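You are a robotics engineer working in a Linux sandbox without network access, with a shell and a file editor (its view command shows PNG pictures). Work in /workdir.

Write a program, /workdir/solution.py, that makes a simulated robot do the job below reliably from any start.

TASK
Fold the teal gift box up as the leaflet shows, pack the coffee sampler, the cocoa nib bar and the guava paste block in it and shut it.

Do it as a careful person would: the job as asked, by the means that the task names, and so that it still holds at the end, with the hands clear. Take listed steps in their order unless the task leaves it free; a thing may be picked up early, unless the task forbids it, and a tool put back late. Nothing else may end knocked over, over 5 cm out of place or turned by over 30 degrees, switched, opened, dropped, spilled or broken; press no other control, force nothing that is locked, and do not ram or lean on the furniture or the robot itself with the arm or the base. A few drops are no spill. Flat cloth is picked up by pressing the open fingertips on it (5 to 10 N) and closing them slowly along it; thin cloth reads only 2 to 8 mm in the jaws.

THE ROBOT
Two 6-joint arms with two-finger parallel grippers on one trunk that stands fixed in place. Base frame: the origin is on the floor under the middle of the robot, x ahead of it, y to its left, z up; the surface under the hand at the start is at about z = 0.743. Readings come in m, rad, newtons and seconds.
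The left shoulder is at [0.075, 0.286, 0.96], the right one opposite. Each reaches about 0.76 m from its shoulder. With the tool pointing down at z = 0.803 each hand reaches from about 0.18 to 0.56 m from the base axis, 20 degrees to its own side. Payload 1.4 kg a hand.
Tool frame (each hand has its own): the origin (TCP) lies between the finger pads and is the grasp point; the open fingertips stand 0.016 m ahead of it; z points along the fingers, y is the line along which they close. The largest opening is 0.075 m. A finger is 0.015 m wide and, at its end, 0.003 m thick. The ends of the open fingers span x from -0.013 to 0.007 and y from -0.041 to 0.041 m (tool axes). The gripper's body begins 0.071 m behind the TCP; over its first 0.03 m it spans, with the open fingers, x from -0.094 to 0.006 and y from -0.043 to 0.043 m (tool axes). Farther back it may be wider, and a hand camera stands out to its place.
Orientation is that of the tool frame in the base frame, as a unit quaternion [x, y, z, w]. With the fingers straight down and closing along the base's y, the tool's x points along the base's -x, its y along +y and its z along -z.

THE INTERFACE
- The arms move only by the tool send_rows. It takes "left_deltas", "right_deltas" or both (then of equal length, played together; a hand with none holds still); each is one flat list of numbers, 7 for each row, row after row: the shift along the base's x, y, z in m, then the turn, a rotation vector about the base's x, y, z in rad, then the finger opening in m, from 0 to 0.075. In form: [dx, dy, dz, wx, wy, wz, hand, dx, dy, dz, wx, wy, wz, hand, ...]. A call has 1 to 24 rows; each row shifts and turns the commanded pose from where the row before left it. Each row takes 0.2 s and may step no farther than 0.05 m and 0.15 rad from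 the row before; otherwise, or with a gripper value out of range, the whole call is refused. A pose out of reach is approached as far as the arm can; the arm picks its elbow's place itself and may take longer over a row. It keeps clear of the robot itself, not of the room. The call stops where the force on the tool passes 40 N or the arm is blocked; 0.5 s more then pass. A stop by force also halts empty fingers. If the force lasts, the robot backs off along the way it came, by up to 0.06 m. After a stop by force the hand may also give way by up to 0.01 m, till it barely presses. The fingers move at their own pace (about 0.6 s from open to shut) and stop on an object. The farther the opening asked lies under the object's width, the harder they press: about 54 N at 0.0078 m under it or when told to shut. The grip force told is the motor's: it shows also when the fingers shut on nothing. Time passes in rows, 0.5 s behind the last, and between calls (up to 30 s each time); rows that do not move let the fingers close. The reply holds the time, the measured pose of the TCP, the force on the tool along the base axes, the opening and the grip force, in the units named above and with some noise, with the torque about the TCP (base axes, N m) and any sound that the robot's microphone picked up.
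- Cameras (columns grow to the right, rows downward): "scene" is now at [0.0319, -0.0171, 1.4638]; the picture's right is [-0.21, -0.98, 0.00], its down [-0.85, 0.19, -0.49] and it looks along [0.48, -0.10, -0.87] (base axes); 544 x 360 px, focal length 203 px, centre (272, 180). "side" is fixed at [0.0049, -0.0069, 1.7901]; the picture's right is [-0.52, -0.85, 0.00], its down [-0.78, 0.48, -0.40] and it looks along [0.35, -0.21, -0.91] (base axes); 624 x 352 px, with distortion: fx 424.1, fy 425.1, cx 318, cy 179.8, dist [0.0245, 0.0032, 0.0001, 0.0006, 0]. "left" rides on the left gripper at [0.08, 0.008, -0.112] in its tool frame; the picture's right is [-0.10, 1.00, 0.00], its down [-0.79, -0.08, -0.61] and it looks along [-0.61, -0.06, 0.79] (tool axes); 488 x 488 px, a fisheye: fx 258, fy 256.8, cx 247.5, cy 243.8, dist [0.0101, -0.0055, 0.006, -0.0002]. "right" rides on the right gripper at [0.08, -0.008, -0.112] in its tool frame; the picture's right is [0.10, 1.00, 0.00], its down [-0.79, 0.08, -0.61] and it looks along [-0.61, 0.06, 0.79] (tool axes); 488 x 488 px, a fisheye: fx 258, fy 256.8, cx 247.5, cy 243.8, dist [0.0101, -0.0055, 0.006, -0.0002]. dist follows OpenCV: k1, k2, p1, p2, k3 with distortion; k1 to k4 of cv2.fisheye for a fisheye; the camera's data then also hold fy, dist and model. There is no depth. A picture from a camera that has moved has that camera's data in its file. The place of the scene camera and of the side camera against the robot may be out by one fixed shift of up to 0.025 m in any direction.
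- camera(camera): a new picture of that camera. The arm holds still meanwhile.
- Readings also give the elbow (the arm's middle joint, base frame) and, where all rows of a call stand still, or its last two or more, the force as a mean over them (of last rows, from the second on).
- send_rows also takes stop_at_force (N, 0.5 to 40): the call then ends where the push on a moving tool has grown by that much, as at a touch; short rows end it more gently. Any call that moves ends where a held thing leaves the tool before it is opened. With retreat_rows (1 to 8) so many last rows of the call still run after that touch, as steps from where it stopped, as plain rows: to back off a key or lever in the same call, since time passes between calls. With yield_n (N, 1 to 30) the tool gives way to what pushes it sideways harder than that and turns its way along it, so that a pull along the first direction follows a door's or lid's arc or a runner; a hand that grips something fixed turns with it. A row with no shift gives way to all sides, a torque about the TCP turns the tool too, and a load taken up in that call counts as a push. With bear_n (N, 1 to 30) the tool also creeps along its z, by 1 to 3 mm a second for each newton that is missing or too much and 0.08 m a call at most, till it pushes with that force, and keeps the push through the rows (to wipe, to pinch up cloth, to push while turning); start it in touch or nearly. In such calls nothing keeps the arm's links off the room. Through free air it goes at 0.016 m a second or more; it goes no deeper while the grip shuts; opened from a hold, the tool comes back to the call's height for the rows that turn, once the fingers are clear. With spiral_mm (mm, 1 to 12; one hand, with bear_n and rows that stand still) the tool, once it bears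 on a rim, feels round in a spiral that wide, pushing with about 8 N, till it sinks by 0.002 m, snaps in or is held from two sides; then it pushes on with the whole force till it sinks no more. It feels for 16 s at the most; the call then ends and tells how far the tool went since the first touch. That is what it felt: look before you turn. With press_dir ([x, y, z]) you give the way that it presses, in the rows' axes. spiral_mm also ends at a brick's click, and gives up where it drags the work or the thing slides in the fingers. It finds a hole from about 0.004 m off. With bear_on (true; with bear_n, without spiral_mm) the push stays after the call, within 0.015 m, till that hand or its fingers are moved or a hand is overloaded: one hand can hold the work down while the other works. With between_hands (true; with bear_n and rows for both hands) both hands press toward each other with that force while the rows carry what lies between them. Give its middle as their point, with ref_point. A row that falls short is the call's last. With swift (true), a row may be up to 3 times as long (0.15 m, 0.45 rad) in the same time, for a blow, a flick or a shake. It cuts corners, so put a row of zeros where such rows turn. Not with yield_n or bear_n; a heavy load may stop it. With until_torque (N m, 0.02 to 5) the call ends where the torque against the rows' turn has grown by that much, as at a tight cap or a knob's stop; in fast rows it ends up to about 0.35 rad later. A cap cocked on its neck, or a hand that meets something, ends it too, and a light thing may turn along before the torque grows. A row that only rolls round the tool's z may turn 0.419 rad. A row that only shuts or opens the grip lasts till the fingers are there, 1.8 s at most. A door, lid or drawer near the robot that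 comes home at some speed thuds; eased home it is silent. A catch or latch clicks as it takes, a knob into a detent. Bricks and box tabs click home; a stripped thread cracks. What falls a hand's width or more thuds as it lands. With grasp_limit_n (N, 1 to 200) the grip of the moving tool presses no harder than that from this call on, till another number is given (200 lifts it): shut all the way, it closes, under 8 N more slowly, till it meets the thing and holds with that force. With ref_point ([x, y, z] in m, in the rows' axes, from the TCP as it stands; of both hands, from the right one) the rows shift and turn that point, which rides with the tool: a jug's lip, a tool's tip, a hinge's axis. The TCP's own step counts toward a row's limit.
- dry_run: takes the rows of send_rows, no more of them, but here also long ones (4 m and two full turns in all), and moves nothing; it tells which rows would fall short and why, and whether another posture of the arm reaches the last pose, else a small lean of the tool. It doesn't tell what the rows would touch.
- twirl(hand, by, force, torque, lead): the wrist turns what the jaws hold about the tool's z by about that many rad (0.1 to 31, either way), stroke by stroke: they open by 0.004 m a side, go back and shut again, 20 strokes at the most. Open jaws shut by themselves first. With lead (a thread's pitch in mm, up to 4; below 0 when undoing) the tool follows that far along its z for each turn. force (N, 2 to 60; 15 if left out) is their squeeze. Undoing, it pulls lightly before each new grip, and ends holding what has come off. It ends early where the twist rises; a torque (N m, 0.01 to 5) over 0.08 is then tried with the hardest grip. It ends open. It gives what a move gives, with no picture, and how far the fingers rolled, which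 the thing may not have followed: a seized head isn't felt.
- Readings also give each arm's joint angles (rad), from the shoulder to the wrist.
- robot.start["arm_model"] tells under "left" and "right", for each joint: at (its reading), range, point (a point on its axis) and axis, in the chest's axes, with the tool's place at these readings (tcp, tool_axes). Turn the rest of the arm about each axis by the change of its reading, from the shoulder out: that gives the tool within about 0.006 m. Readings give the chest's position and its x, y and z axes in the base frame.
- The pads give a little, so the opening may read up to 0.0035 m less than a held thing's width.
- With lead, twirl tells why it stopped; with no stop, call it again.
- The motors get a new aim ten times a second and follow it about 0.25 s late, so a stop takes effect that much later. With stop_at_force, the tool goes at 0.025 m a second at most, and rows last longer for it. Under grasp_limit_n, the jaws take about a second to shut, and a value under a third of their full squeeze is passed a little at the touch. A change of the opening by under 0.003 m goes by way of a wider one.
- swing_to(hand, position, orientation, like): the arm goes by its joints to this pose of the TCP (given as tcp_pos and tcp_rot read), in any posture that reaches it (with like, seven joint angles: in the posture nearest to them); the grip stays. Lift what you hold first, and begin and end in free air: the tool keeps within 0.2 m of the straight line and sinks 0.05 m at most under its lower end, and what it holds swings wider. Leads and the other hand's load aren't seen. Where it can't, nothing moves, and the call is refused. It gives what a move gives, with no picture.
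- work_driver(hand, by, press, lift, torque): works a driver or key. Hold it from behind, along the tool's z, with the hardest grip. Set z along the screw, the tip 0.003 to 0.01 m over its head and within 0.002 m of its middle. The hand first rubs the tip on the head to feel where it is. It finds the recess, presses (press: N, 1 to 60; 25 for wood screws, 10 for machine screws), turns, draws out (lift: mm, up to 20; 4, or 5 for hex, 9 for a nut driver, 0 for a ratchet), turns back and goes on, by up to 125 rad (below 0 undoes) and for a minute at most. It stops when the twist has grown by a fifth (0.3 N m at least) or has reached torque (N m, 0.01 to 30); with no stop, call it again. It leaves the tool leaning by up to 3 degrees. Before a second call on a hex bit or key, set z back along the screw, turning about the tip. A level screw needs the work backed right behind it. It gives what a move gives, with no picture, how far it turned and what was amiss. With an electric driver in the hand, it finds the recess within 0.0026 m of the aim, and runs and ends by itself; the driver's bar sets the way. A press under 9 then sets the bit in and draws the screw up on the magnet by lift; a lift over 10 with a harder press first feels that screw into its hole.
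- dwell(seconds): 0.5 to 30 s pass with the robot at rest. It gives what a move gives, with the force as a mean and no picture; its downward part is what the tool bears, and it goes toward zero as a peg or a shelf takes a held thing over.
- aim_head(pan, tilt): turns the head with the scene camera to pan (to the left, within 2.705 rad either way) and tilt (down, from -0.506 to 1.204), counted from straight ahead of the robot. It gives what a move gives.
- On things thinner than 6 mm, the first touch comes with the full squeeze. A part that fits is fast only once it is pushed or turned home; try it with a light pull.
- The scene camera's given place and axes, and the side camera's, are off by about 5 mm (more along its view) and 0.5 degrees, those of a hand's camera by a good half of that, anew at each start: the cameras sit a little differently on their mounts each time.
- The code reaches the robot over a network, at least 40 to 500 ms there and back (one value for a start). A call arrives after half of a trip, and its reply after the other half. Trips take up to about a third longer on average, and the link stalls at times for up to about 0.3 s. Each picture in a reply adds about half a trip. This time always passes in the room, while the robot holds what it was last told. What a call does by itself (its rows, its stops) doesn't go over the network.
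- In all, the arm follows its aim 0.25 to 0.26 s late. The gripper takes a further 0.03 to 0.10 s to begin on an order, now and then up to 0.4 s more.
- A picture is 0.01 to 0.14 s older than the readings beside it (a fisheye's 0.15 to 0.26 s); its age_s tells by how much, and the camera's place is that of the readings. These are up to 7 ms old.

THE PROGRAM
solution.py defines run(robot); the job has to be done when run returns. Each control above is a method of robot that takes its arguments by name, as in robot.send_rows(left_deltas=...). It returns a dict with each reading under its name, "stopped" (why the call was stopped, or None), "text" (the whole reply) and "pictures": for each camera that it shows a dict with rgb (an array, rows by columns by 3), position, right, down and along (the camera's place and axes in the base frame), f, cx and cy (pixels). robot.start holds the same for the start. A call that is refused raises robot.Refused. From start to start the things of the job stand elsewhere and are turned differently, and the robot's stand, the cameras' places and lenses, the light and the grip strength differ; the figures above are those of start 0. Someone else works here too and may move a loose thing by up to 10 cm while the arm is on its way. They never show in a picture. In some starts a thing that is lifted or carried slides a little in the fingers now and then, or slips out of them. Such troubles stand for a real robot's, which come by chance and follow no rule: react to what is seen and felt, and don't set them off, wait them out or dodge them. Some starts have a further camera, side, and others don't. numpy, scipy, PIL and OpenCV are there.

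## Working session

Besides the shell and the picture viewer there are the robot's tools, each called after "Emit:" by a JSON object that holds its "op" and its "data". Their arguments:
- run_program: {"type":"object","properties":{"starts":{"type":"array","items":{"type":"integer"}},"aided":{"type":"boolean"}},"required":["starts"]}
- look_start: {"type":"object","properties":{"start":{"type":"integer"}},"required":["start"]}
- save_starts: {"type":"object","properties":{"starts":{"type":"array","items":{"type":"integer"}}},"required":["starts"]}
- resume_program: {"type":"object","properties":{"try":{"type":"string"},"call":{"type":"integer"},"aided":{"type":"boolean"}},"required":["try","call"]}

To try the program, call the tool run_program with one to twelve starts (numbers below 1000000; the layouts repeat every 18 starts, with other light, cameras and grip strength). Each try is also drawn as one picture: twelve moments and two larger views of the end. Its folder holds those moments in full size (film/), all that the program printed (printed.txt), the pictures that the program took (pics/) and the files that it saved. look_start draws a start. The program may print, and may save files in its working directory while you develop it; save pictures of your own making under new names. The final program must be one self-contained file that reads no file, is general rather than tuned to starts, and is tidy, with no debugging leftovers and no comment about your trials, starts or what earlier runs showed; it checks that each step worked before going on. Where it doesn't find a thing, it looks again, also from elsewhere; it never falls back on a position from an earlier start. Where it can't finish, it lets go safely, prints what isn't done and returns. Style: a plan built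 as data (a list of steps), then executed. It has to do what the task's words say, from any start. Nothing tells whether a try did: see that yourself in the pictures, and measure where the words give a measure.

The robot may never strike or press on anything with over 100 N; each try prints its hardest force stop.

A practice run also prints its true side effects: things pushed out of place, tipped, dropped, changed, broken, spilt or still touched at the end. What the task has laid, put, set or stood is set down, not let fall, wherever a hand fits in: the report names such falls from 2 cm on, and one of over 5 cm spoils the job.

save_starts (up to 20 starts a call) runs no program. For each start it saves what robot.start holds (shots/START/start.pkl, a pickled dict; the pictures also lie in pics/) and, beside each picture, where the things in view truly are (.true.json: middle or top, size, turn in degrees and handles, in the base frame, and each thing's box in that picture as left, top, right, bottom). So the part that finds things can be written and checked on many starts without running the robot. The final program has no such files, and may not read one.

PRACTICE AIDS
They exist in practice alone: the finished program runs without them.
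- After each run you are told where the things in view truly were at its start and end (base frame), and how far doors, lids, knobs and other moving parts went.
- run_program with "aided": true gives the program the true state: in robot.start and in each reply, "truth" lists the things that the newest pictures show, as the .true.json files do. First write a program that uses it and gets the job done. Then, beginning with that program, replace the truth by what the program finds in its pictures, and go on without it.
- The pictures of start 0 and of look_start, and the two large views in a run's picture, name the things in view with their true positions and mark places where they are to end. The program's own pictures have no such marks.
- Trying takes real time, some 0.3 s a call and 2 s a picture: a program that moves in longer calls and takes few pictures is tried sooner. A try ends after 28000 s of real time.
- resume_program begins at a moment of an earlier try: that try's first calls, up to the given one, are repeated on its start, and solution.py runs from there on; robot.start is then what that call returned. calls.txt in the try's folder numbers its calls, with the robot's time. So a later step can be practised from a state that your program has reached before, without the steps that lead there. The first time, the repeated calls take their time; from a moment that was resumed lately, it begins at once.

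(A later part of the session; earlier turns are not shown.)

```bash
cd /workdir/src; cat d2_walls.py
```

```text
# ---------------------------------------------------------------- moving the box

def next_stroke(job, place):
    """Where one more stroke takes the flat blank on its way to the first working place."""
    change = offset(place, berth(np.clip(job.leaflet - 325, 300, 350)))
    goal = place + change / max(1, abs(change[2]) / 45, np.linalg.norm(change[:2]) / 130)
    goal[0] = min(goal[0], max(job.leaflet - 20 - (CARD.points @ rot_z(goal[2])[0, :2]).max(), 300))
    return goal


def drag(job, goal, press=10):
    """Both hands press on the card and slide it to a new place."""
    start = job.sight.place.copy()
    change = offset(start, goal)

    def spot(hand, t):
        return start[:2] + 1.1 * change[:2] * t + rot_z(change[2] * (t - 0.5))[:2, :2] @ [0, -SIDE[hand] * 100]

    def at(hand, t, Z, force=0, pull=0, floor=0):
        x, y = spot(hand, t)
        along = spot(hand, t + 0.01) - (x, y)
        way = job.way(hand, 0, 0, Z, nod=np.interp(x, [210, 300, 450, 600], [-30, 0, 0, 30]), lean=8, place=(x, y, -90), floor=floor)
        return way._replace(push=np.r_[along / (np.linalg.norm(along) + 1e-9) * force * pull, -force])

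    job.arms.swing({h: at(h, 0, 110) for h in HANDS})
    job.both(at, (0, 12), step=45)
    job.both(at, (0, -1, 0, 0, -9), (0, 3, press), step=10)
    job.both(at, *[(t, 3, press, 0.35) for t in np.linspace(0, 1, 5)], step=12)
    job.arms.settle(*HANDS, within=4)
    job.both(at, (1, 3, press))
    job.sight.place[:] = start + change
    job.arms.forget()
    job.both(at, (1, 6), (1, 20), (1, 110))


def on_front_wall(job, hand, grip=0, out=0, press=0, angle=None, place=None):
    a = angle or job.sight.folds['front']
    way = job.way(hand, 42, -61.5 - 38 * cos(a), 1.5 + 38 * sin(a), lean=36, roll=90, nod=90 - a, grip=grip, place=place)
    return drawn_back(way, out)._replace(push=np.array([0, 0, -press]))


def take_front_wall(job, hand):
    at = partial(on_front_wall, job, hand)
    job.arms.swing({hand: at(45, 120)})
    job.go(hand, at(45, 50))
    job.arms.settle(hand, within=2)
    job.go(hand, at(45), step=15)
    job.arms.settle(hand)
    job.go(hand, *[at()] * 4, grasp_limit_n=200)
    rep(job, 'front wall', hand)  #D
    if not 0.8 < job.arms.opening(hand) < 7:
        raise Trouble('the hand missed the front wall')


def carry_by_front(job, goal):
    """One hand takes the front wall and slides the box to a new place."""
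    hand = max(HANDS, key=lambda h: job.arms.margin(h, on_front_wall(job, h), on_front_wall(job, h, out=100)))
    at = partial(on_front_wall, job, hand)
    take_front_wall(job, hand)
    job.go(hand, at(0, 2), at(0, 2, place=goal), at(place=goal), step=10)
    job.sight.place[:] = goal
    job.arms.settle(hand, within=3)
    job.go(hand, *[at(40)] * 3, at(40, 100), step=15)


# ---------------------------------------------------------------- the first creases

def pinch(job, hand, X, Y, axis, sign, most, length, now, hold=9, meanwhile=None, **how):
    """Raises a flap that lies low: one fingertip pins the card behind the crease, the other takes the flap's edge.

    The hand then tilts about the first fingertip, by up to most degrees of lean or nod (axis).
    """
    span, press, level = 7 + length * cos(now), np.interp(now, [4, 18], [20, 12]), -3.2

    def at(Z, press=0, tilt=level, gap=75, grip=None, out=0):
        return job.way(hand, X + out, Y, Z, gap=gap, grip=grip, push=(0, 0, -press), floor=-9, **{axis: sign * tilt}, **how)

    rise = next((n for n in range(int(most), 0, -2) if job.arms.margin(hand, at(3, 0, n, span)) > 0.1), 0)
    job.go(hand, at(90), at(25))
    job.go(hand, at(9), step=10)
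    job.arms.settle(hand)
    job.go(hand, at(-1), at(-1), at(3, press), step=10)
    rep(job, 'land', hand, how['finger'])  #D
    grip = span - 15
    job.go(hand, *[at(3, press, level, span, grip)] * 4, grasp_limit_n=15)
    gap = job.arms.opening(hand)
    rep(job, f'shut {span:.0f}', hand, how['finger'])  #D
    job.go(hand, at(3, press, 8, gap, grip), at(3, 10, rise, gap - 3, grip), step=10 if now > 8 else 30)
    rep(job, f'risen {rise}', hand, how['finger'])  #D
    if now > 22 and sign < 0:
        gap, grip = grip - 8, grip - 12
        job.go(hand, *[at(3, 10, rise, gap, grip)] * 2)
    if meanwhile:
        meanwhile(now + rise - 8)
        low, out = rise, [at(10, 0, rise, out=25), at(28, 0, rise, out=65), at(80, 0, rise * 0.6, out=90)]
    else:
        job.arms.wait(hold)
        low = max(rise - 0.4 * (now + rise) - 2, 0)
        out = [drawn_back(at(28, 0, low), 30), at(110, 0, low * 0.4)]
    job.go(hand, at(3, 10, low, gap, grip), step=10)
    job.go(hand, at(3, 10, low, (gap + 75) / 2), *[at(3, 10, low)] * 2, at(4, 0, low), *out, grasp_limit_n=200)
    job.arms.forget()
    return 0.6 * (now + rise - 8)


def start_side_flap(job, hand):
    """Bends the end of a side flap up a little, so that a finger gets under it later."""
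    job.hover([OTHER[hand]])
    name = f'{hand} inner'
    job.sight.expect({name: pinch(job, hand, 160, 0, 'lean', -1, 42, 63, max(job.sight.folds[name], 0), hold=1, finger=-1)})


def start_back(job):
    now = max(job.sight.folds['back'], 0)
    job.hover(['left'])
    job.sight.expect({'back': pinch(job, 'right', 118, 53.5, 'nod', 1, min(56, 78 - now), 62, now, roll=90, finger=-1)})


def start_front(job):
    now = max(job.sight.folds['front'], 0)
    job.hover(['right'])
    job.sight.expect({'front': pinch(job, 'left', 62, -54.5, 'nod', -1, 44, 64, now, roll=90, finger=1)})


# ---------------------------------------------------------------- the front and back walls

def front_wall(job, top=149):
    """Grips the front wall and folds it far over, so that it springs back to upright."""
    hand, near = 'left', berth(332)

    def at(a, grip=0, r=35, out=0, press=0, place=None):
        return job.way(hand, 55 + max(r - 60, 0) * 0.3, -61.5 - r * cos(a) - out * sin(a), 1.5 + r * sin(a) - out * cos(a),
                       lean=42, roll=90, nod=90 - a, grip=grip, push=(0, 0, -press), place=place)

    now = job.sight.folds['front']
    first = min(now + 30, 88)
    out = np.interp(now, [58, 80], [12, 0])
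    job.hover(['right'])
    job.go(hand, at(90, 75, 120, 25), at(first, 75, 85, out), at(first, 75, 42, out), step=20)
    job.arms.settle(hand)
    job.go(hand, at(first, 50, 42, out), at(first, 25, 40, out / 2), *[at(first, 0, 36)] * 2, grasp_limit_n=200)
    rep(job, 'grip', hand)  #D
    job.go(hand, at(90, r=46), at(90, r=46, place=near), step=15)
    job.sight.place[:] = near
    job.arms.settle(hand)
    job.go(hand, *[at(90, r=32)] * 2, step=5)
    r = np.clip(job.tip(hand)[2] - 1, 30, 46)
    job.arms.forget()
    job.go(hand, *[at(a, r=r, press=(a - 90) / 8) for a in (105, 120, 135, top)])
    rep(job, 'over', hand)  #D
    job.sight.expect({'front': 86})
    job.arms.wait(10)
    job.go(hand, *[at(a, r=r) for a in (135, 120, 105, 88)])
    job.go(hand, *[at(88, 45, r)] * 3, at(88, 45, 110))


def back_wall(job, top=148):
    """Both hands grip the back wall by its ears and fold it far over."""
    far, now = berth(410), job.sight.folds['back']

    def at(hand, a, grip=0, out=0, press=0, up=0, place=None):
        r = 43 + up + max(out - 50, 0) * 0.5
        return job.way(hand, 133 + out, 61.5 + r * cos(a), 1.5 + r * sin(a) + np.interp(a, [70, 90], [0, 1]),
                       lean=52, roll=90, nod=a - 90, grip=grip, push=(0, 0, -press), place=place)

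    def take(a):
        a = np.clip(a, 60, 88)
        job.go('left', at('left', a, 75, 45), at('left', a, 75), step=15)
        job.go('left', *[at('left', a)] * 2, grasp_limit_n=200)
        rep(job, f'take {a:.0f}', 'left')  #D

    job.go('left', job.way('left', 220, -20, 150, lean=40, roll=90, gap=75), at('left', 80, 75, 100))
    if now < 55:
        pinch(job, 'right', 118, 53.5, 'nod', 1, min(52, 90 - now), 62, now, meanwhile=take, roll=90, finger=-1)
    else:
        take(now + 10)
    job.arms.move({'left': [at('left', 88)],
                   'right': [job.way('right', 230, 20, 110, lean=30, roll=90, gap=75), at('right', 88, 75, 100)]})
    job.go('right', at('right', 88, 75), step=15)
    job.go('right', *[at('right', 88)] * 2, grasp_limit_n=200)
    job.go('left', *[at('left', 88, 25)] * 3, *[at('left', 88)] * 4)
    rep(job, 'both', 'right')  #D
    job.both(at, (88, 0, 0, 0, 3), (88, 0, 0, 0, 3, far), step=15)
    job.sight.place[:] = far
    job.both(at, *[(a, 0, 0, (a - 88) / 30) for a in (105, 120, 135, top)])
    rep(job, 'over', 'right')  #D
    job.sight.expect({'back': 80})
    job.arms.wait(10)
    job.both(at, (130,), (115,), (100,), (86,))
    job.both(at, *[(86, 50)] * 3, (86, 50, 70))


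# ---------------------------------------------------------------- the ears

ENDS = {'back': 1, 'front': -1}

# The strokes that fold an ear: the ear's angles along each, and the hand's tilts at them.
# The first stroke on a back ear brings it forward, so that the hand stays clear of the wing above it.
EAR_STROKES = {
    'back': [([-18, 25, 72], dict(lean=[52, 55, 56], nod=[8, 8, 14], roll=[0, 0, 0])),
             ([15, 55, 100, 115, 130, 152], dict(lean=[46, 47, 46, 40, 30, 30], nod=[28, 24, 22, 30, 30, 30], roll=[80] * 6))],
    'front': [([-20, 25, 55, 80, 100, 115, 130, 150], dict(
        lean=[34, 35, 46, 48, 48, 48, 46, 42], nod=[20, 28, 22, 12, 3, 0, 0, -5], roll=[80, 80, 80, 80, 80, 75, 62, 60]))]}


def fold_ear(job, hand, wall):
    """A fingertip pushes an ear far in, so that it springs back to a right angle."""
    name, end = f'{hand} {wall} ear', ENDS[wall]

    def at(a, force=1, r=44, high=None, off=6):
        high = high or np.interp(a, [0, 75, 140], [21, 28, 16])
        return job.behind(hand, name, (95 + r, end * (61.5 + high)), {name: a}, force * max(a, 0) / 45, off, **ramp(a, angles, **tilts))

    for angles, tilts in EAR_STROKES[wall]:
        first, top = angles[0], angles[-1]
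        job.arms.swing({hand: at(first, 0, 100, 95, 9)})
        job.go(hand, at(first, 0, 75, 28, 9), at(first, 0, 44, 22, 9), step=20)
        job.go(hand, *map(at, np.linspace(first + 20, top, 9)), step=10)
        job.arms.settle(hand, within=4, most=8)
        rep(job, f'{wall} top', hand)  #D
        job.sight.expect({name: 0.61 * top})
        job.arms.wait(10 if top > 90 else 2)
        job.arms.trim[hand] *= 0.3
        rest = 0.5 * top
        job.go(hand, *[at(a, (a - rest) / (top - rest), high=20) for a in np.linspace(top - 10, rest, 4)], step=12)
        job.go(hand, drawn_back(at(rest, 0, 50, 25, 15), 90))


def back_ear(job, hand):
    """Folds a back ear in while the other hand holds the base down."""
    other = OTHER[hand]

    def pin(Z, press=0, floor=3):
        return job.way(other, 45 + max(Z, 0) * 0.3, -max(Z, 0) * sin(10), Z, lean=32, roll=90, nod=10, floor=floor,
                       push=(0, 0, -press))

    job.hover([hand])
    job.go(other, pin(110), pin(20))
    job.go(other, *[pin(-9, 0, -1)] * 2, pin(0, 14), step=10)
    fold_ear(job, hand, 'back')
    job.go(other, pin(0), pin(30), pin(110))


def front_ear(job, hand):
    """Folds a front ear in while the other hand holds the wall, leaning out so that the ear clears the floor."""
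    other = OTHER[hand]
    hold = partial(on_front_wall, job, other)
    job.hover([hand])
    take_front_wall(job, other)
    job.sight.expect({'front': 83})
    job.go(other, hold(press=3), step=8)
    fold_ear(job, hand, 'front')
    job.sight.expect({'front': 87})
    job.go(other, hold(), *[hold(40)] * 3, hold(40, 100), step=15)


# ---------------------------------------------------------------- the side walls

def on_side_flap(job, hand, X, Z, lean, nod, gap=0, inward=0, down=0):
    return job.way(hand, X, -12, Z, lean=lean, nod=nod, gap=gap, finger=-1, push=(-inward, 0, -down), floor=5)


def behind_side_flap(job, hand, a, force=2, r=None):
    r = r or 86 - a / 15
    return on_side_flap(job, hand, 98 + r * cos(a), 2 + r * sin(a), min(54, 70 - a / 2), 12 + a / 8, 0, force * sin(a), -force * cos(a))


def raise_side(job, hand):
    """Slides under a side flap and creases it, so that it stays half up and guides the ears in."""
    other = OTHER[hand]
    at, arc, hold = (partial(way, job, h) for way, h in ((on_side_flap, hand), (behind_side_flap, hand), (on_front_wall, other)))
    job.hover([hand])
    take_front_wall(job, other)
    job.go(other, hold(press=12, angle=82), step=8)
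    job.arms.swing({hand: at(260, 90, 56, 12)})
    job.go(hand, at(255, 22, 56, 12))
    job.go(hand, at(248, 8, 56, 12), step=10)
    job.arms.settle(hand, within=2)
    job.go(hand, at(205, 8, 56, 12), at(184, 10, 56, 12, 0, 1), step=10)
    job.arms.forget()
    job.go(hand, *map(arc, range(16, 89, 18)), step=10)
    rep(job, 'raised', hand, 1)  #D
    job.sight.expect({f'{hand} outer': 50, 'front': 84})
    job.arms.wait(7)
    job.go(hand, arc(70, 1), arc(52, 0), arc(38, 0), arc(32, 0, 150), step=15)
    job.go(other, hold(), *[hold(40)] * 3, hold(40, 100), step=15)


def on_back_ear(job, hand, grip=0, press=0, up=0, angle=None):
    a = angle or job.sight.folds['back']
    nod = 40 - (90 - a) * 0.5
    return job.way(hand, 94 + grip / 12, 61.5 + 26 * cos(a) - 38 * sin(a) - up * sin(nod) * 0.6,
                   1.5 + 26 * sin(a) + 38 * cos(a) + up, nod=nod, grip=grip, push=(0, 0, -press))


def square_walls(job, hand):
    """Sets the front and back walls upright, and goes on holding the back one by its ear in this hand."""
    other = OTHER[hand]
    ear, front = partial(on_back_ear, job, hand), partial(on_front_wall, job, other)
    job.hover([hand])
    take_front_wall(job, other)
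    job.go(other, front(press=6), step=8)
    job.arms.swing({hand: ear(44, 0, 110)})
    job.go(hand, ear(44, 0, 50))
    job.arms.settle(hand)
    job.go(hand, ear(44), step=15)
    job.arms.settle(hand)
    job.go(hand, *[ear()] * 4, ear(0, 3), grasp_limit_n=200)
    rep(job, 'ear', hand)  #D
    if job.arms.opening(hand) < 0.8:
        raise Trouble('the hand missed the back ear')
    job.go(hand, ear(0, 3, angle=82), ear(0, 8, angle=95), step=8)
    job.arms.settle(hand, within=4, most=10)
    job.go(other, front(press=6, angle=96), step=8)
    rep(job, 'square', hand); snap(job, 'scene', 'square'); rep(job, 'square', other)  #D
    job.sight.expect({'front': 90, 'back': 88})
    job.arms.wait(3)
    job.go(other, front(), *[front(40)] * 3, front(40, 100), step=15)


def roll_over(job, hand):
    """The shut fingers stand a side flap upright; then one keeps it so while the other rolls it over."""
    at, arc = partial(on_side_flap, job, hand), partial(behind_side_flap, job, hand)
    job.hover([hand])
    job.arms.swing({hand: arc(32, 0, 170)})
    job.go(hand, arc(25, 0, 90))
    job.go(hand, arc(40, 0), arc(56, 1), arc(72), arc(88), step=10)
    rep(job, 'raised', hand, 1)  #D
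    job.go(hand, *[at(96, 84, 22, 23, 54, 2)] * 3, at(76, 83, 33, 23, 54, 2), step=8)
    rep(job, 'spread', hand, 1)  #D
    job.go(hand, at(61, 71, 25, 25, 48, 2, 2), at(55, 55, 10, 25, 49, 1, 2), step=8)
    rep(job, 'half', hand, 1)  #D
    job.sight.expect({f'{hand} outer': 55, f'{hand} top': 45, f'{hand} inner': 60})
    job.go(hand, at(59, 36, 0, 25, 44, 0, 3), at(69, 26, 0, 25, 35, 0, 2), step=8)
    job.arms.wait(3)
    rep(job, 'rolled', hand, 1)  #D


def press_home(job, hand):
    """Squeezes a rolled wall and presses it down with the palm till its tabs click."""
    def at(Z, grip, press=0):
        return job.way(hand, 94.5, 29, Z, nod=47, grip=grip, push=(0, 0, -press))._replace(point=PALM)

    def astride(gap, Y=29, nod=47):
        return job.way(hand, 100 + (gap - 10) / 6, Y, 26, nod=nod, gap=gap, finger=1)

    heard = job.arms.heard
    job.go(hand, astride(32, 10, 35), step=8)
    for _ in range(3):
        job.go(hand, astride(26), step=8)
        job.go(hand, astride(18), *[at(26, 0)] * 7, grasp_limit_n=200)
        tab(job, 'squeezed', hand)  #D
        if not 4.5 < job.arms.opening(hand) < 15:
            raise Trouble(f'the {hand} side flap did not roll over')
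        for press, squeeze in ((10, 18), (18, 18), (21, 12), (21, 7), (21, 4)):
            job.go(hand, *[at(13, 0, press)] * 3, step=8, grasp_limit_n=squeeze)
            tab(job, f'palm{press}', hand)  #D
        job.go(hand, *[at(13, 26, 18)] * 3, at(20, 26, 3), grasp_limit_n=200)
        tab(job, 'open', hand)  #D
        if job.arms.heard > heard:
            job.clicked.add(hand)
            break


def side_wall(job, hand):
    """Rolls one side wall over the ears while the other hand holds the box."""
    other = OTHER[hand]
    if job.clicked:
        job.hover([hand])
        take_front_wall(job, other)
        job.go(other, on_front_wall(job, other, press=12, angle=91), step=8)
    else:
        square_walls(job, other)
    roll_over(job, hand)
    press_home(job, hand)
    job.arms.forget()
    for h in (hand, other):
        way = drawn_back(job.arms.way[h], 0)._replace(grip=40 if hand in job.clicked or h == other else 75)
        job.go(h, way, way, way, drawn_back(way, 90), step=15)
    job.sight.expect({'front': 88, 'back': 84})
```

```bash
cd /workdir/src; cat d3_lid.py
```

```text
# ---------------------------------------------------------------- the lid

def flip(job, hands, roll):
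    """Turns hands about their fingers, well clear of the lid."""
    job.hover(hands, 240, 0, 200, lean=50, nod=10, roll=roll)


def fold_tuck(job, top=130):
    """The left hand holds the lid and braces it while a fingertip of the right bends the tuck over."""
    def lid(out, grip, press=0):
        way = job.behind('left', 'lid', (58, 206), {}, off=0, lean=68, roll=-90, nod=job.sight.folds['back'] - 90, grip=grip)
        return drawn_back(way, out)._replace(push=np.array([0, 0, -press]))

    def at(a, force=0, off=5):
        how = ramp(a, [0, 30, 60, 90], lean=[60, 48, 36, 30], nod=[-6, 2, 8, 15], roll=[94, 96, 96, 90])
        return job.behind('right', 'tuck', (20, 290), {'tuck': a}, force, off, **how)

    def bend(*steps):
        ways = [at(a, force) for a, force in steps]
        braces = [hold._replace(push=hold.push - w.push, point=hold.R.T @ (w.p + w.R @ w.point - hold.p)) for w in ways]
        job.arms.move({'right': ways, 'left': braces}, step=10)

    hold = lid(0, 0, 3)
    flip(job, ['left'], -65)
    job.go('left', lid(120, 75), lid(90, 75))
    job.arms.settle('left')
    job.go('left', lid(0, 75), step=15)
    job.arms.settle('left')
    job.go('left', *[lid(0, 0)] * 5, hold, grasp_limit_n=200)
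    rep(job, 'lid', 'left')  #D
    job.go('right', job.way('right', 190, 40, 230, lean=55, roll=90), job.way('right', 125, 95, 230, lean=60, nod=-3, roll=92),
           at(-15, 0, 14))
    for a in np.linspace(0, top, 9)[1:]:
        bend(*[(b, 0.05 * (b + 18)) for b in (a - top / 16, a)])
        job.arms.correct(*HANDS, most=20)
    job.arms.settle(*HANDS, within=2, most=20)
    rep(job, 'top', 'right')  #D
    job.sight.expect({'tuck': 76})
    job.arms.wait(10)
    for h in HANDS:
        job.arms.trim[h] *= 0.3
    bend((top - 20, top * 0.025), (top * 0.7, top * 0.008), (top * 0.55, 0), (top * 0.42, 0))
    job.go('left', hold)
    job.go('right', job.way('right', 200, 30, 240, lean=50, roll=90), step=20)
    job.go('left', *[lid(0, 40)] * 3, lid(110, 40))
    flip(job, ['left'], -65)
    flip(job, ['left'], 60)


def start_wings(job, top=86):
    """Grips both wings and turns them as far as the wrists go."""
    def at(hand, a, grip, r=28):
        return job.behind(hand, f'{hand} wing', (87.2 + r, 170 + (r - 28) * 0.35), {f'{hand} wing': a}, off=0,
                          lean=np.interp(a, [0, 85], [61, 71]), roll=90, yaw=-a, grip=grip)

    flip(job, HANDS, 90)
    job.both(at, (0, 60, 100), (0, 60, 70))
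    job.arms.settle(*HANDS, within=3)
    job.both(at, (0, 60), step=15)
    job.both(at, *[(0, 0)] * 5, grasp_limit_n=200)
    job.both(at, *[(a, 0) for a in np.linspace(0, top, 6)], step=15)
    rep(job, 'top', 'right')  #D
    rest = 0.56 * top
    job.sight.expect({f'{h} wing': rest for h in HANDS})
    job.arms.wait(5)
    job.both(at, (top * 0.8, 0), (rest, 0), *[(rest, 30)] * 3, (rest, 30, 80), step=15)
    flip(job, HANDS, 90)


def fold_wings(job, top=156):
    """Pushes both wings in and squeezes them against the lid, so that they spring back to right angles."""
    def at(hand, a, force=0, gap=None, r=35, out=0, off=4):
        across = r * sin(a) - off * cos(a) + 1.5
        way = job.behind(hand, f'{hand} wing', (87.2 + r, 192), {f'{hand} wing': a}, 0, off, lean=64, roll=-90, finger=1,
                         gap=gap or across)
        inward = frame(job.sight.place)[1][:, 0] * -SIDE[hand]
        return way._replace(push=inward * force, p=way.p - inward * out)

    now = min(job.sight.folds[f'{h} wing'] for h in HANDS)
    flip(job, HANDS, -65)
    job.both(at, (now, 0, 60, 44, 70), (now, 0, 60, 44, 22))
    job.arms.settle(*HANDS, within=2)
    for a, gap, r in ((66, 60, 43), (82, 60, 40), (98, 56, 37), (112, 50, 35)):
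        job.both(at, (a, 0.07 * (a - now * 0.7), gap, r), step=10)
        job.arms.correct(*HANDS)
    job.both(at, *[(116, 5)] * 2, (128, 6))
    job.arms.correct(*HANDS)
    job.both(at, (135, 6), (145, 6), *[(top, 5, None, 35, 0, 1.5)] * 3, step=10, grasp_limit_n=200)
    job.arms.settle(*HANDS, within=3)
    rep(job, 'top', 'right', 1)  #D
    job.sight.expect({f'{h} wing': 92 for h in HANDS})
    job.arms.wait(10)
    job.arms.forget()
    job.both(at, (135,), (115, 0, 48), (95, 0, 58), (85, 0, 58), (85, 0, 58, 35, 80), step=15)
    flip(job, HANDS, -65)
    flip(job, HANDS, 60)


def lid_tilt(job):
    """How far the lid leans forward from upright."""
    return job.sight.folds['lid'] + job.sight.folds['back'] - 90


def on_lid(job, panel, spot, tilt, tuck=0):
    """The Y and Z of a spot on the outer face of the lid or the tuck."""
    R, t = folded({**job.sight.folds, 'lid': tilt + 90 - job.sight.folds['back'], 'tuck': tuck})[panel]
    return (R @ [0, spot, -1.5] + t)[1:]


def lower_lid(job, hand, top=132):
    """Pinches the tuck towards the lid and lowers the lid till the tuck is inside. The box slides along at first."""
    def nip(tilt, tuck, press=0, wider=0, up=0, r=34):
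        nod = np.clip(tilt - 90 + tuck / 2, -20, 42)
        Y, Z = on_lid(job, 'tuck', 246.1 + r, tilt, tuck) + rot_z(nod)[:2, :2] @ [-wider / 2, up + 4]
        span = (r * sin(tuck) - 1.5 * cos(tuck) + 1.5) / cos(tilt - nod)
        return job.way(hand, 0, Y, Z, lean=42, roll=90, nod=nod, finger=-1, gap=span + wider, push=(0, 0, -press))

    now, first = job.sight.folds['tuck'], np.clip(lid_tilt(job), -3, 58)
    firm = np.interp(first, [10, 40], [1, 0.1])
    job.go(hand, job.way(hand, 170, 25, 225, lean=42, roll=90, grip=60), nip(first, now, 0, 20, 24))
    job.arms.settle(hand)
    job.go(hand, nip(first, now, 0, 20, 2), nip(first, 95, 3 * firm, 8), nip(first, 108, 5 * firm, 2), nip(first, 122, 6 * firm), step=8)
    job.arms.correct(hand)
    job.go(hand, nip(first, 128, 6 * firm), *[nip(first, top, 6 * firm)] * 3, step=8)
    rep(job, 'nipped', hand, -1)  #D
    for tilt in [tilt for tilt in (15, 30, 45, 58, 68, 73) if tilt > first]:
        job.arms.correct(hand, most=20)
        job.go(hand, nip(tilt, top, 4), step=8)
        rep(job, f'lid{tilt:.0f} {job.arms.miss(hand, job.arms.way[hand]).round()}', hand, -1)  #D
    job.arms.settle(hand, within=4, most=25)
    rep(job, f'low {job.arms.trim[hand].round()}', hand, -1)  #D
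    job.sight.expect({'lid': 156 - job.sight.folds['back'], 'tuck': 140})
    job.sight.place[0] -= 25 * firm


def shut(job):
    """The right hand brings the tuck in; the left takes the lid over and presses it home."""
    def at(tilt, press=0, up=0, lean=42):
        Y, Z = on_lid(job, 'lid', 222, tilt)
        return job.way('left', 60 + up, Y, Z + 4 + up, lean=lean, roll=90, push=(0, 0, -press))

    nipping = lid_tilt(job) < 64
    if nipping:
        job.hover(['left'], 165, -10, 170, lean=25, roll=80)
        lower_lid(job, 'right')
        job.glance('left', 'lid')
    now = np.clip(lid_tilt(job), 55, 85)
    job.sight.expect({'lid': 90, 'tuck': 91, 'back': 90})
    job.go('left', at(now, 0, 55), at(now, 0, 16))
    job.arms.settle('left', within=3)
    job.go('left', at(now), at(max(now, 70), 4), *[at(max(now, 74), 7)] * 2, step=8)
    rep(job, 'landed', 'left')  #D
    if nipping:
        loose = drawn_back(job.arms.way['right'], 0)._replace(grip=62)
        job.arms.trim['right'] *= 0.5
        job.arms.move({'right': [loose] * 3, 'left': [at(77, 8)]})
        rep(job, 'loose', 'left')  #D
        job.go('right', drawn_back(loose, 75), job.way('right', 190, -60, 170, lean=35, roll=90, nod=15, gap=62), step=15)
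        rep(job, 'gone', 'left')  #D
    job.go('left', at(84, 10, 0, 30), at(90, 12, 0, 20), at(90, 16, 0, 20), step=8)
    rep(job, 'pressed', 'left')  #D
    job.arms.wait(10)
    job.go('left', at(90, 0, 4, 20), at(90, 0, 70, 20), step=15)


def is_shut(job):
    return lid_tilt(job) > 84 and job.sight.folds['tuck'] > 75
```

```bash
cd /workdir/src; cat b_see.py bb_things.py
```

```text
# ---------------------------------------------------------------- cameras

class View:
    """A picture with the place and axes of its camera; pose gives these for a state of the estimate."""

    def __init__(self, data, pose, state):
        self.lens = {key: data.get(key) for key in ('f', 'fy', 'cx', 'cy', 'dist', 'model')}
        self.pose = pose
        self.at, self.axes = pose(state)
        self.rgb = cv2.GaussianBlur(np.asarray(data['rgb'], np.float32), (0, 0), 0.7)
        red, green, blue = self.rgb.transpose(2, 0, 1)
        self.teal = (np.minimum(green, blue) - red) / (red + green + blue + 30)
        self.votes = np.clip(self.teal / 0.03 - 1.5, 0, 1) - np.clip(-self.teal / 0.03 - 1, 0, 1)

    def project(self, points, change=np.zeros(6)):
        q = (points - self.at - change[:3]) @ turn(change[3:]) @ self.axes
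        lens = self.lens
        if lens['model'] == 'fisheye':
            r = np.hypot(q[..., 0], q[..., 1]) + 1e-9
            angle = np.arctan2(r, q[..., 2])
            bounded = np.minimum(angle, 1.6) ** 2
            xy = q[..., :2] * (angle * np.polyval([*lens['dist'][::-1], 1], bounded) / r)[..., None]
        else:
            xy = q[..., :2] / np.maximum(q[..., 2:], 1)
        return xy * [lens['f'], lens['fy'] or lens['f']] + [lens['cx'], lens['cy']]

    def sample(self, image, pixels):
        """An image of this view's size at an array of rows of pixels; 0 beyond its border."""
        return cv2.remap(image, np.float32(pixels), None, cv2.INTER_LINEAR)


# ---------------------------------------------------------------- the blank

# The box's frame: the origin is on the table under the middle of the base, X runs to the right,
# Y towards the lid and Z up.

def oblong(x0, x1, y0, y1):
    return [(x0, y0), (x1, y0), (x1, y1), (x0, y1)]


def make_panels():
    """Each panel's parent, a point and the axis of its crease, and its outline in the flat blank."""
    tuck = [(81, 247), (81, 286), (78.5, 295), (72, 301.5), (63, 304)]
    ear = [(96, 64), (147, 64), (150, 67), (150, 107.5), (126, 122), (96, 124)]
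    wing = [(88, 128.5), (99, 131.5), (110, 137.5), (120, 147), (128, 157), (141, 179), (141, 219), (88, 238)]
    panels = {'base': (None, None, None, oblong(-97, 97, -60.5, 60.5)),
              'front': ('base', (0, -61.5), (-1, 0, 0), oblong(-94, 94, -125.3, -62.5)),
              'back': ('base', (0, 61.5), (1, 0, 0), oblong(-94, 94, 62.5, 125.6)),
              'lid': ('back', (0, 126.6), (1, 0, 0), oblong(-86.3, 86.3, 127.6, 245.1)),
              'tuck': ('lid', (0, 246.1), (1, 0, 0), tuck + [(-x, y) for x, y in tuck[::-1]])}
    for hand, s in SIDE.items():
        for name, parent, crease, outline in (
                ('front ear', 'front', 95, [(x, -y) for x, y in ear[::-1]]), ('back ear', 'back', 95, ear),
                ('wing', 'lid', 87.2, wing), ('outer', 'base', 98.1, oblong(99, 162.2, -62.5, 62.5)),
                ('top', f'{hand} outer', 163.2, oblong(164, 169.2, -58.7, 58.7)),
                ('inner', f'{hand} top', 170, [(171, -58.7), (230, -56), (230, 56), (171, 58.7)])):
            panels[f'{hand} {name}'] = (parent, (s * crease, 0), (0, -s, 0), [(s * x, y) for x, y in outline[::s]])
    return panels


PANELS = make_panels()
FOLDS = list(PANELS)[1:]
FOLD_RANGE = np.array([{'front': (-2, 110), 'back': (-2, 110), 'lid': (-20, 91), 'outer': (-2, 95)}.get(
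    name.split()[-1], (-20, 120)) for name in FOLDS]).T


def folded(folds):
    """For each panel, the turn and the shift that take its flat points (Z = 0 in the card's middle) to the box's frame."""
    frames = {'base': (np.eye(3), np.array([0, 0, 1.5]))}
    for name in FOLDS:
        parent, crease, axis, _ = PANELS[name]
        (R, t), bend = frames[parent], turn(np.radians(folds[name]) * np.array(axis))
        frames[name] = (R @ bend, t + R @ (np.eye(3) - bend) @ [*crease, 0])
    return frames


def frame(place):
    """Origin and axes of a frame on the table, given as x, y and turn."""
    return np.array([place[0], place[1], TABLE]), rot_z(place[2])


def sides_of(polygon):
    """An anticlockwise polygon's corners, the ways to the next ones and the outward normals."""
    corners = np.array(polygon, float)
    ways = np.roll(corners, -1, 0) - corners
    return corners, ways, ways[:, ::-1] * [1, -1] / np.linalg.norm(ways, axis=1)[:, None]


class Card:
    """The box as a body of flat panels. A shape is its place followed by the angles of its creases."""

    def __init__(self, step=6):
        rows, self.bounds = [], np.zeros((len(PANELS), 3, 10))
        for k, (name, (_, _, _, outline)) in enumerate(PANELS.items()):
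            hinges = [(FOLDS.index(n), PANELS[n][1], PANELS[n][2]) for n in FOLDS if name in (n, PANELS[n][0])]
            corners, ways, normals = sides_of(outline)
            self.bounds[k, :, :len(corners)] = np.c_[normals, -(normals * corners).sum(1) - 1].T
            for corner, way, normal in zip(corners, ways, normals):
                count = max(round(np.linalg.norm(way) / step), 1)
                for point in corner + way * (np.arange(count)[:, None] + 0.5) / count:
                    near = [i for i, at, axis in hinges if abs((point - at) @ [-axis[1], axis[0]]) < 1.5]
                    rows.append([k, *point, *normal, (near + [-1])[0]])
        rows = np.array(rows)
        self.panel, self.crease = rows[:, 0].astype(int), rows[:, 5].astype(int)
        self.points, self.normals = rows[:, 1:3], rows[:, 3:5]
        self.firsts = np.flatnonzero(np.diff(self.panel)) + 1

    def posed(self, shape):
        """The panels' axes and origins and the points along their edges, in the base frame."""
        (origin, B), frames = frame(shape[:3]), folded(dict(zip(FOLDS, shape[3:]))).values()
        R, t = B @ np.array([R for R, _ in frames]), origin + np.array([t for _, t in frames]) @ B.T
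        return R, t, t[self.panel] + np.einsum('nij,nj->ni', R[self.panel, :, :2], self.points)

    def seen(self, view, shape, posed):
        """The edge points as a view has them: their places, pixels and outward normals, and which of them show."""
        R, t, points = posed
        own = R[self.panel]
        outward, ray = np.einsum('nij,nj->ni', own[:, :, :2], self.normals), view.at - points
        far = (self.crease < 0) & ((outward * ray).sum(1) > 0)
        points = points + own[:, :, 2] * (np.sign((own[:, :, 2] * ray).sum(1)) * np.where(far, -1.5, 1.5))[:, None]
        pixels, along, out = view.project(np.array([points, points + np.cross(own[:, :, 2], outward), points + outward]))
        normals = (along - pixels)[:, ::-1] * [1, -1] / (np.linalg.norm(along - pixels, axis=1)[:, None] + 1e-9)
        normals *= np.sign(((out - pixels) * normals).sum(1))[:, None]
        local, eye = (points - t[:, None]) @ R, (view.at - t[:, None]) @ R
        share = local[..., 2:] / (local[..., 2:] - eye[..., 2:] + 1e-9)
        through = local + share * (eye - local)
        through[..., 2] = 1
        hidden = ((through @ self.bounds).max(2) <= 0) & (share[..., 0] > 0) & (share[..., 0] < 1)
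        hidden[self.panel, np.arange(len(points))] = False
        return points, pixels, normals, ~hidden.any(0) & ((self.crease < 0) | (shape[3 + self.crease] > 25))

    def agreement(self, views, shape):
        """How well a shape covers the teal of the views and lies along their edges."""
        posed, total = self.posed(shape), 0
        for view in views:
            _, pixels, normals, shows = self.seen(view, shape, posed)
            cover = np.zeros(view.teal.shape, np.uint8)
            for outline in np.split(np.int32(np.clip(pixels, -2000, 2000) * 8), self.firsts):
                cv2.fillPoly(cover, [outline], 1, shift=3)
            across = pixels[shows, None] + normals[shows, None] * np.array([[-2.0], [2.0]])
            if len(across):
                colours, teal = view.sample(view.rgb, across), view.sample(view.teal, across)[:, 0]
                contrast = np.abs(colours[:, 0] - colours[:, 1]).sum(1) / (colours.sum((1, 2)) + 60)
                total += ((np.minimum(contrast / 0.08, 1) - 0.35) * (teal > 0.06)).sum()
            total += cv2.mean(view.votes, cover)[0] * cv2.countNonZero(cover) / 40
        return total


CARD = Card()


def search_blank(view):
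    """The flat blank's rough place, from matching its shape to the table as seen from above."""
    cell, size = 6, 55
    x, y = np.meshgrid(np.arange(-200, 1000, cell), np.arange(-700, 700, cell))
    votes = view.sample(view.votes, view.project(np.stack([x, y, np.full_like(x, TABLE)], -1)))
    best = (-np.inf, None)
    for yaw in range(-180, 180, 3):
        shape = np.zeros((2 * size + 1,) * 2, np.float32)
        for _, _, _, outline in PANELS.values():
            cv2.fillPoly(shape, [np.int32(np.round(outline @ rot_z(yaw)[:2, :2].T / cell + size))], 1)
        shape = 2 * shape - cv2.dilate(shape, np.ones((9, 9)))
        match = cv2.matchTemplate(votes, shape, cv2.TM_CCORR) / np.abs(shape).sum()
        i, j = np.unravel_index(match.argmax(), match.shape)
        if match[i, j] > best[0]:
            best = (match[i, j], np.array([x[i + size, j + size], y[i + size, j + size], yaw], float))
    return best


def find_edges(view, pixels, normals, reach, outline_only):
    """How far along each normal the clearest edge of something teal lies, and where there is one."""
    offsets = np.arange(-reach - 3, reach + 3.01, 0.5)
    across = pixels[:, None] + offsets[:, None] * normals[:, None]
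    colours, teal = view.sample(view.rgb, across), view.sample(view.teal, across)
    inner, outer = colours[:, 4:-8], colours[:, 8:-4]
    contrast = np.abs(inner - outer).sum(2) / (colours.sum(2).mean(1)[:, None] * 2 + 60)
    wood = teal[:, 12:] < -0.04
    valid = (teal[:, :-12] > 0.07) & (colours[:, 12:].sum(2) > 0) & (wood | (not outline_only))
    k = (contrast * valid * np.exp(-(offsets[6:-6] / reach) ** 2)).argmax(1).clip(1, contrast.shape[1] - 2)
    rows = np.arange(len(k))
    before, peak, after = (contrast[rows, k + d] for d in (-1, 0, 1))
    found = valid[rows, k] & (peak > 0.025) & (peak >= np.maximum(before, after) * 0.97)
    shift = np.clip(0.25 * (after - before) / np.maximum(2 * peak - before - after, 1e-6), -0.5, 0.5)
    return offsets[6 + k] + shift, found * np.where(wood[rows, k], 1, 0.3)


class Sight:
    """Keeps the box's shape and the errors of the arms and cameras, as one Kalman filter."""

    PART = {'box': slice(0, 19), 'scene': slice(19, 25), 'left': slice(25, 47), 'right': slice(47, 69)}
    JITTER = [1.0] * 3 + [0.004] * 3

    def __init__(self, arms):
        self.arms = arms
        self.state = np.r_[np.zeros(25), ARM_USUAL, ARM_USUAL]
        self.spread = np.diag(np.r_[np.ones(19), [13] * 3, [0.008] * 3, ARM_SPREAD, ARM_SPREAD]) ** 2
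        self.shape, self.place = self.state[:19], self.state[:3]
        arms.errors = {h: self.state[self.PART[h]] for h in HANDS}

    @property
    def folds(self):
        return dict(zip(FOLDS, self.shape[3:]))

    def expect(self, folds):
        self.shape[3:] = [folds.get(name, angle) for name, angle in self.folds.items()]

    def take(self, camera):
        data, part = self.arms.robot.camera(camera=camera)['pictures'][camera], self.PART[camera]
        at, axes = np.array(data['position']) * 1e3, np.array([data['right'], data['down'], data['along']], float).T
        if camera == 'scene':
            def pose(state):
                return at + state[part][:3], turn(state[part][3:]) @ axes
        else:
            p, R = self.arms.reading(camera)
            q = inverse(camera, p, R)[0]
            torques = weight_torques(camera, q)

            def pose(state):
                e = state[part]
                p_true, R_true = true_pose(camera, q, e, torques)
                return p_true + R_true @ (R.T @ (at - p) + e[EYE_SHIFT]), R_true @ turn(e[EYE_TILT]) @ R.T @ axes
        return View(data, pose, self.state)

    def doubt(self, mm, deg, folds):
        """Forgets how well the box's shape was known."""
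        self.spread[:19] = self.spread[:, :19] = 0
        self.spread[:19, :19] = np.diag([mm, mm, deg, *[folds.get(name, 0.2) for name in FOLDS]]) ** 2

    def search(self, views, starts):
        """Climbs from each of some shapes to the one that agrees best with the views."""
        spread = np.sqrt(np.diag(self.spread)[:19])
        grain = np.array([1, 1, 0.5] + [1 if name in ('back', 'lid') else 2 for name in FOLDS])
        results = []
        for start in starts:
            def merit(shape):
                return CARD.agreement(views, shape) - 4 * np.log1p(((shape - start) / spread) ** 2).sum()

            shape, best = start, merit(start)
            for size, count in ((20, 0), (8, 2), (4, 1), (3, 8), (2, 1), (1, 1)):
                for i in np.flatnonzero((spread >= size * grain / 2)[:19 if count else 3]):
                    span = count if i > 2 and spread[i] > 10 else 1
                    for _ in range(6):
                        trials = [shape + np.eye(19)[i] * size * grain[i] * k for k in range(-span, span + 1) if k]
                        trials = [np.r_[t[:3], np.clip(t[3:], *FOLD_RANGE)] for t in trials]
                        score, trial = max(((merit(t), t) for t in trials), key=lambda r: r[0])
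                        if score <= best:
                            break
                        best, shape, span = score, trial, 1
            results.append((best, shape))
        return max(results, key=lambda r: r[0])[1]

    def fit(self, views, shape, reaches, learn=False):
        """Lays the edges of a shape on those in the views. False if too few of them fit."""
        n = len(self.state)
        usual = np.r_[self.state, np.zeros(6 * len(views))]
        prior = np.diag(np.r_[np.ones(n), np.tile(self.JITTER, len(views))] ** -2.0)
        prior[:n, :n] = np.linalg.inv(self.spread)
        state = np.r_[shape, usual[19:]]
        steering = []
        for v, view in enumerate(views):
            at, axes = view.pose(self.state)
            nudged = [view.pose(self.state + d) for d in np.eye(n) * 1e-4]
            H = np.array([np.r_[p - at, turn_of(R @ axes.T)] for p, R in nudged]).T / 1e-4
            steering.append(np.c_[H, np.eye(6, 6 * len(views), 6 * v)])
        for reach in reaches:
            posed = CARD.posed(state[:19])
            moves = np.stack([CARD.posed(state[:19] + d)[2] - posed[2] for d in np.eye(19) * 0.01], 2) / 0.01
            rows = []
            for v, view in enumerate(views):
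                (at, axes), jitter = view.pose(state[:n]), state[n + 6 * v:][:6]
                view.at, view.axes = at + jitter[:3], turn(jitter[3:]) @ axes
                points, pixels, normals, shows = CARD.seen(view, state[:19], posed)
                miss, weight = find_edges(view, pixels, normals, reach, reach > 6)
                slope = np.stack([((view.project(points, d) - pixels) * normals).sum(1) for d in np.eye(6) * 1e-4], 1) / 1e-4
                J = slope @ steering[v]
                J[:, :19] = -np.einsum('ni,nij->nj', slope[:, :3], moves)
                rows.append(np.c_[J, miss, weight * np.where(CARD.crease < 0, 1, 0.4)][shows & (weight > 0)])
            rows = np.vstack(rows)
            J, miss, trust, step = rows[:, :-2], rows[:, -2], rows[:, -1], np.zeros(len(state))
            for _ in range(6):
                weight = 0.5 * trust / (1 + ((miss - J @ step) / max(reach / 4, 0.8)) ** 2) ** 2
                information = J.T @ (J * weight[:, None]) + prior
                step = np.linalg.solve(information, J.T @ (weight * miss) - prior @ (state - usual))
            state = state + step
        good = trust @ (np.abs(miss - J @ step) < 1)
        self.note = (round(good), round(good / (trust.sum() + 1e-9), 2), round(CARD.agreement(views, state[:19])))  #D
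        if good < 25 or good < 0.55 * trust.sum():
            return False
        keep = n if learn else 19
        self.state[:keep] = state[:keep]
        if learn:
            self.spread = np.linalg.inv(information)[:n, :n]
        return True


# ---------------------------------------------------------------- the goods and the table

def oval(x, y, across, along, first=0, last=360):
    angles = np.linspace(first, last, 16)
    return np.c_[x + across * cos(angles), y + along * sin(angles)]


def bowl(y):
    return [(oval(0, y, 14, 13, 180), (160, 95, 70)), (oval(0, y, 12, 9, 0, 180), (80, 60, 58))]


# A good's width, length and height, its colour, and the patches of the print on its top.
Good = namedtuple('Good', 'size colour print')
GOODS = {
    'coffee sampler': Good((46, 85, 20), (178, 62, 60), [
        (oblong(-23, 23, -31, 29), (238, 230, 220)), (oblong(-18, 18, 12, 24), (175, 165, 160)),
        (oblong(-13, 13, 32, 39), (220, 160, 155)), (oblong(-7, 7, -38, -33), (210, 135, 130)), *bowl(-15)]),
    'cocoa nib bar': Good((40, 88, 16), (215, 190, 75), [
        ([(-20, -44), (20, -44), (20, 10), (-20, -1)], (215, 212, 200)), (oblong(-16, 16, 26, 37), (120, 102, 58)),
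        (oblong(-16, 16, -40, -36), (165, 163, 155)), *bowl(-16)]),
    'guava paste block': Good((42, 70, 17), (215, 138, 160), [
        ([(-21, -35), (21, -35), (21, 9), (-21, 0)], (218, 210, 192)), (oblong(-17, 17, 19, 31), (135, 85, 98)),
        (oblong(-16, 16, -32, -27), (172, 165, 150)), (oval(-4, -15, 8.5, 8.5), (232, 155, 55)),
        (oval(6, -12, 7, 7), (232, 155, 55))])}
SHADED_WOOD, SHADED_CARD = (135, 92, 68), (55, 95, 98)


def shades(rgb):
    """Brightness and two colour differences, which the light only shifts."""
    red, green, blue = np.log(rgb + 12).transpose(2, 0, 1)
    return cv2.GaussianBlur(np.dstack([(red + green + blue) / 3, 1.6 * (red - green), 1.2 * (green - blue)]), (0, 0), 1)


def sketch(good, cell, ground, gain):
    """A good's top as it looks from above, with a border of the ground's colour; in strong light it burns out."""
    half = np.round((np.array(good.size[:2]) + 6) / cell) * cell / 2
    image = np.full((*np.int32(half[::-1] * 8), 3), ground, np.float32)
    width, length = good.size[0] / 2, good.size[1] / 2
    for outline, colour in [(oblong(-width, width, -length, length), good.colour), *good.print]:
        cv2.fillPoly(image, [np.int32((outline + half) * 4)], colour)
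    image = np.minimum(image * gain + 1.4 * np.maximum(image * gain - 255, 0).mean(2, keepdims=True), 255)
    return shades(cv2.resize(image, tuple(np.int32(np.round(2 * half / cell))), interpolation=cv2.INTER_AREA))


def match_good(view, good, middle, reach, turns, cell, ground):
    """The best match of a good's top at one height: its score, middle and turn."""
    templates = [sketch(good, cell, ground, gain) for gain in (1, 1.35, 1.8)]
    n = int(reach / cell)
    u, v = np.meshgrid(*[(np.arange(-n, n + size) - (size - 1) / 2) * cell for size in templates[0].shape[1::-1]])
    best = (-1, middle, 0)
    for angle in turns:
        A = rot_z(angle)[:, :2]
        patch = shades(view.sample(view.rgb, view.project(middle + np.dstack([u, v]) @ A.T)))
        match = np.max([cv2.matchTemplate(patch, template, cv2.TM_CCOEFF_NORMED) for template in templates], 0)
        i, j = np.unravel_index(match.argmax(), match.shape)
        if match[i, j] > best[0]:
            best = (match[i, j], middle + A @ [j - n, i - n] * cell, angle)
    return best


def find_good(view, name, around, reach, in_box=False):
    """How well a good is seen near a spot, and its place; the score is 0 where another good fits better."""
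    middle = np.r_[around[:2], TABLE + 3 * in_box + GOODS[name].size[2]]
    ground = SHADED_CARD if in_box else SHADED_WOOD
    _, middle, angle = match_good(view, GOODS[name], middle, reach, range(0, 360, 12), 4, ground)
    score, middle, angle = match_good(view, GOODS[name], middle, 6, angle + np.arange(-9, 10, 1.5), 2, ground)
    rival = max(match_good(view, GOODS[other], middle, 10, [angle], 2, ground)[0] for other in GOODS if other != name)
    return score * (score > rival), np.r_[middle[:2], angle]


def table_map(view, x, y):
    """Where the table shows bare wood and where paper, on a grid of places."""
    rgb = view.sample(view.rgb, view.project(np.stack([x, y, np.full_like(x, TABLE)], -1))) + 5
    warmth, light = np.log(rgb[..., 0] / rgb[..., 2]), rgb.sum(2)
    warm = warmth > 0.3
    usual, level = np.median(warmth[warm]), np.median(light[warm])
    wood = (np.abs(warmth - usual) < 0.25) & (light > 0.4 * level) & (light < 1.7 * level)
    return wood, (warmth < usual - 0.3) & (rgb[..., 0] > 0.75 * rgb[..., 1]) & (light > 0.9 * level)


def find_leaflet(view):
    """How far ahead the leaflet stands."""
    x, y = np.meshgrid(np.arange(300.0, 1000, 4), np.arange(-300.0, 300, 4))
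    paper = cv2.morphologyEx(np.uint8(table_map(view, x, y)[1]), cv2.MORPH_CLOSE, np.ones((5, 5)))
    paper = cv2.morphologyEx(paper, cv2.MORPH_OPEN, np.ones((27, 3)), borderValue=0)
    return x[(paper > 0) & (np.abs(y) < 110)].min(initial=x.max())
```

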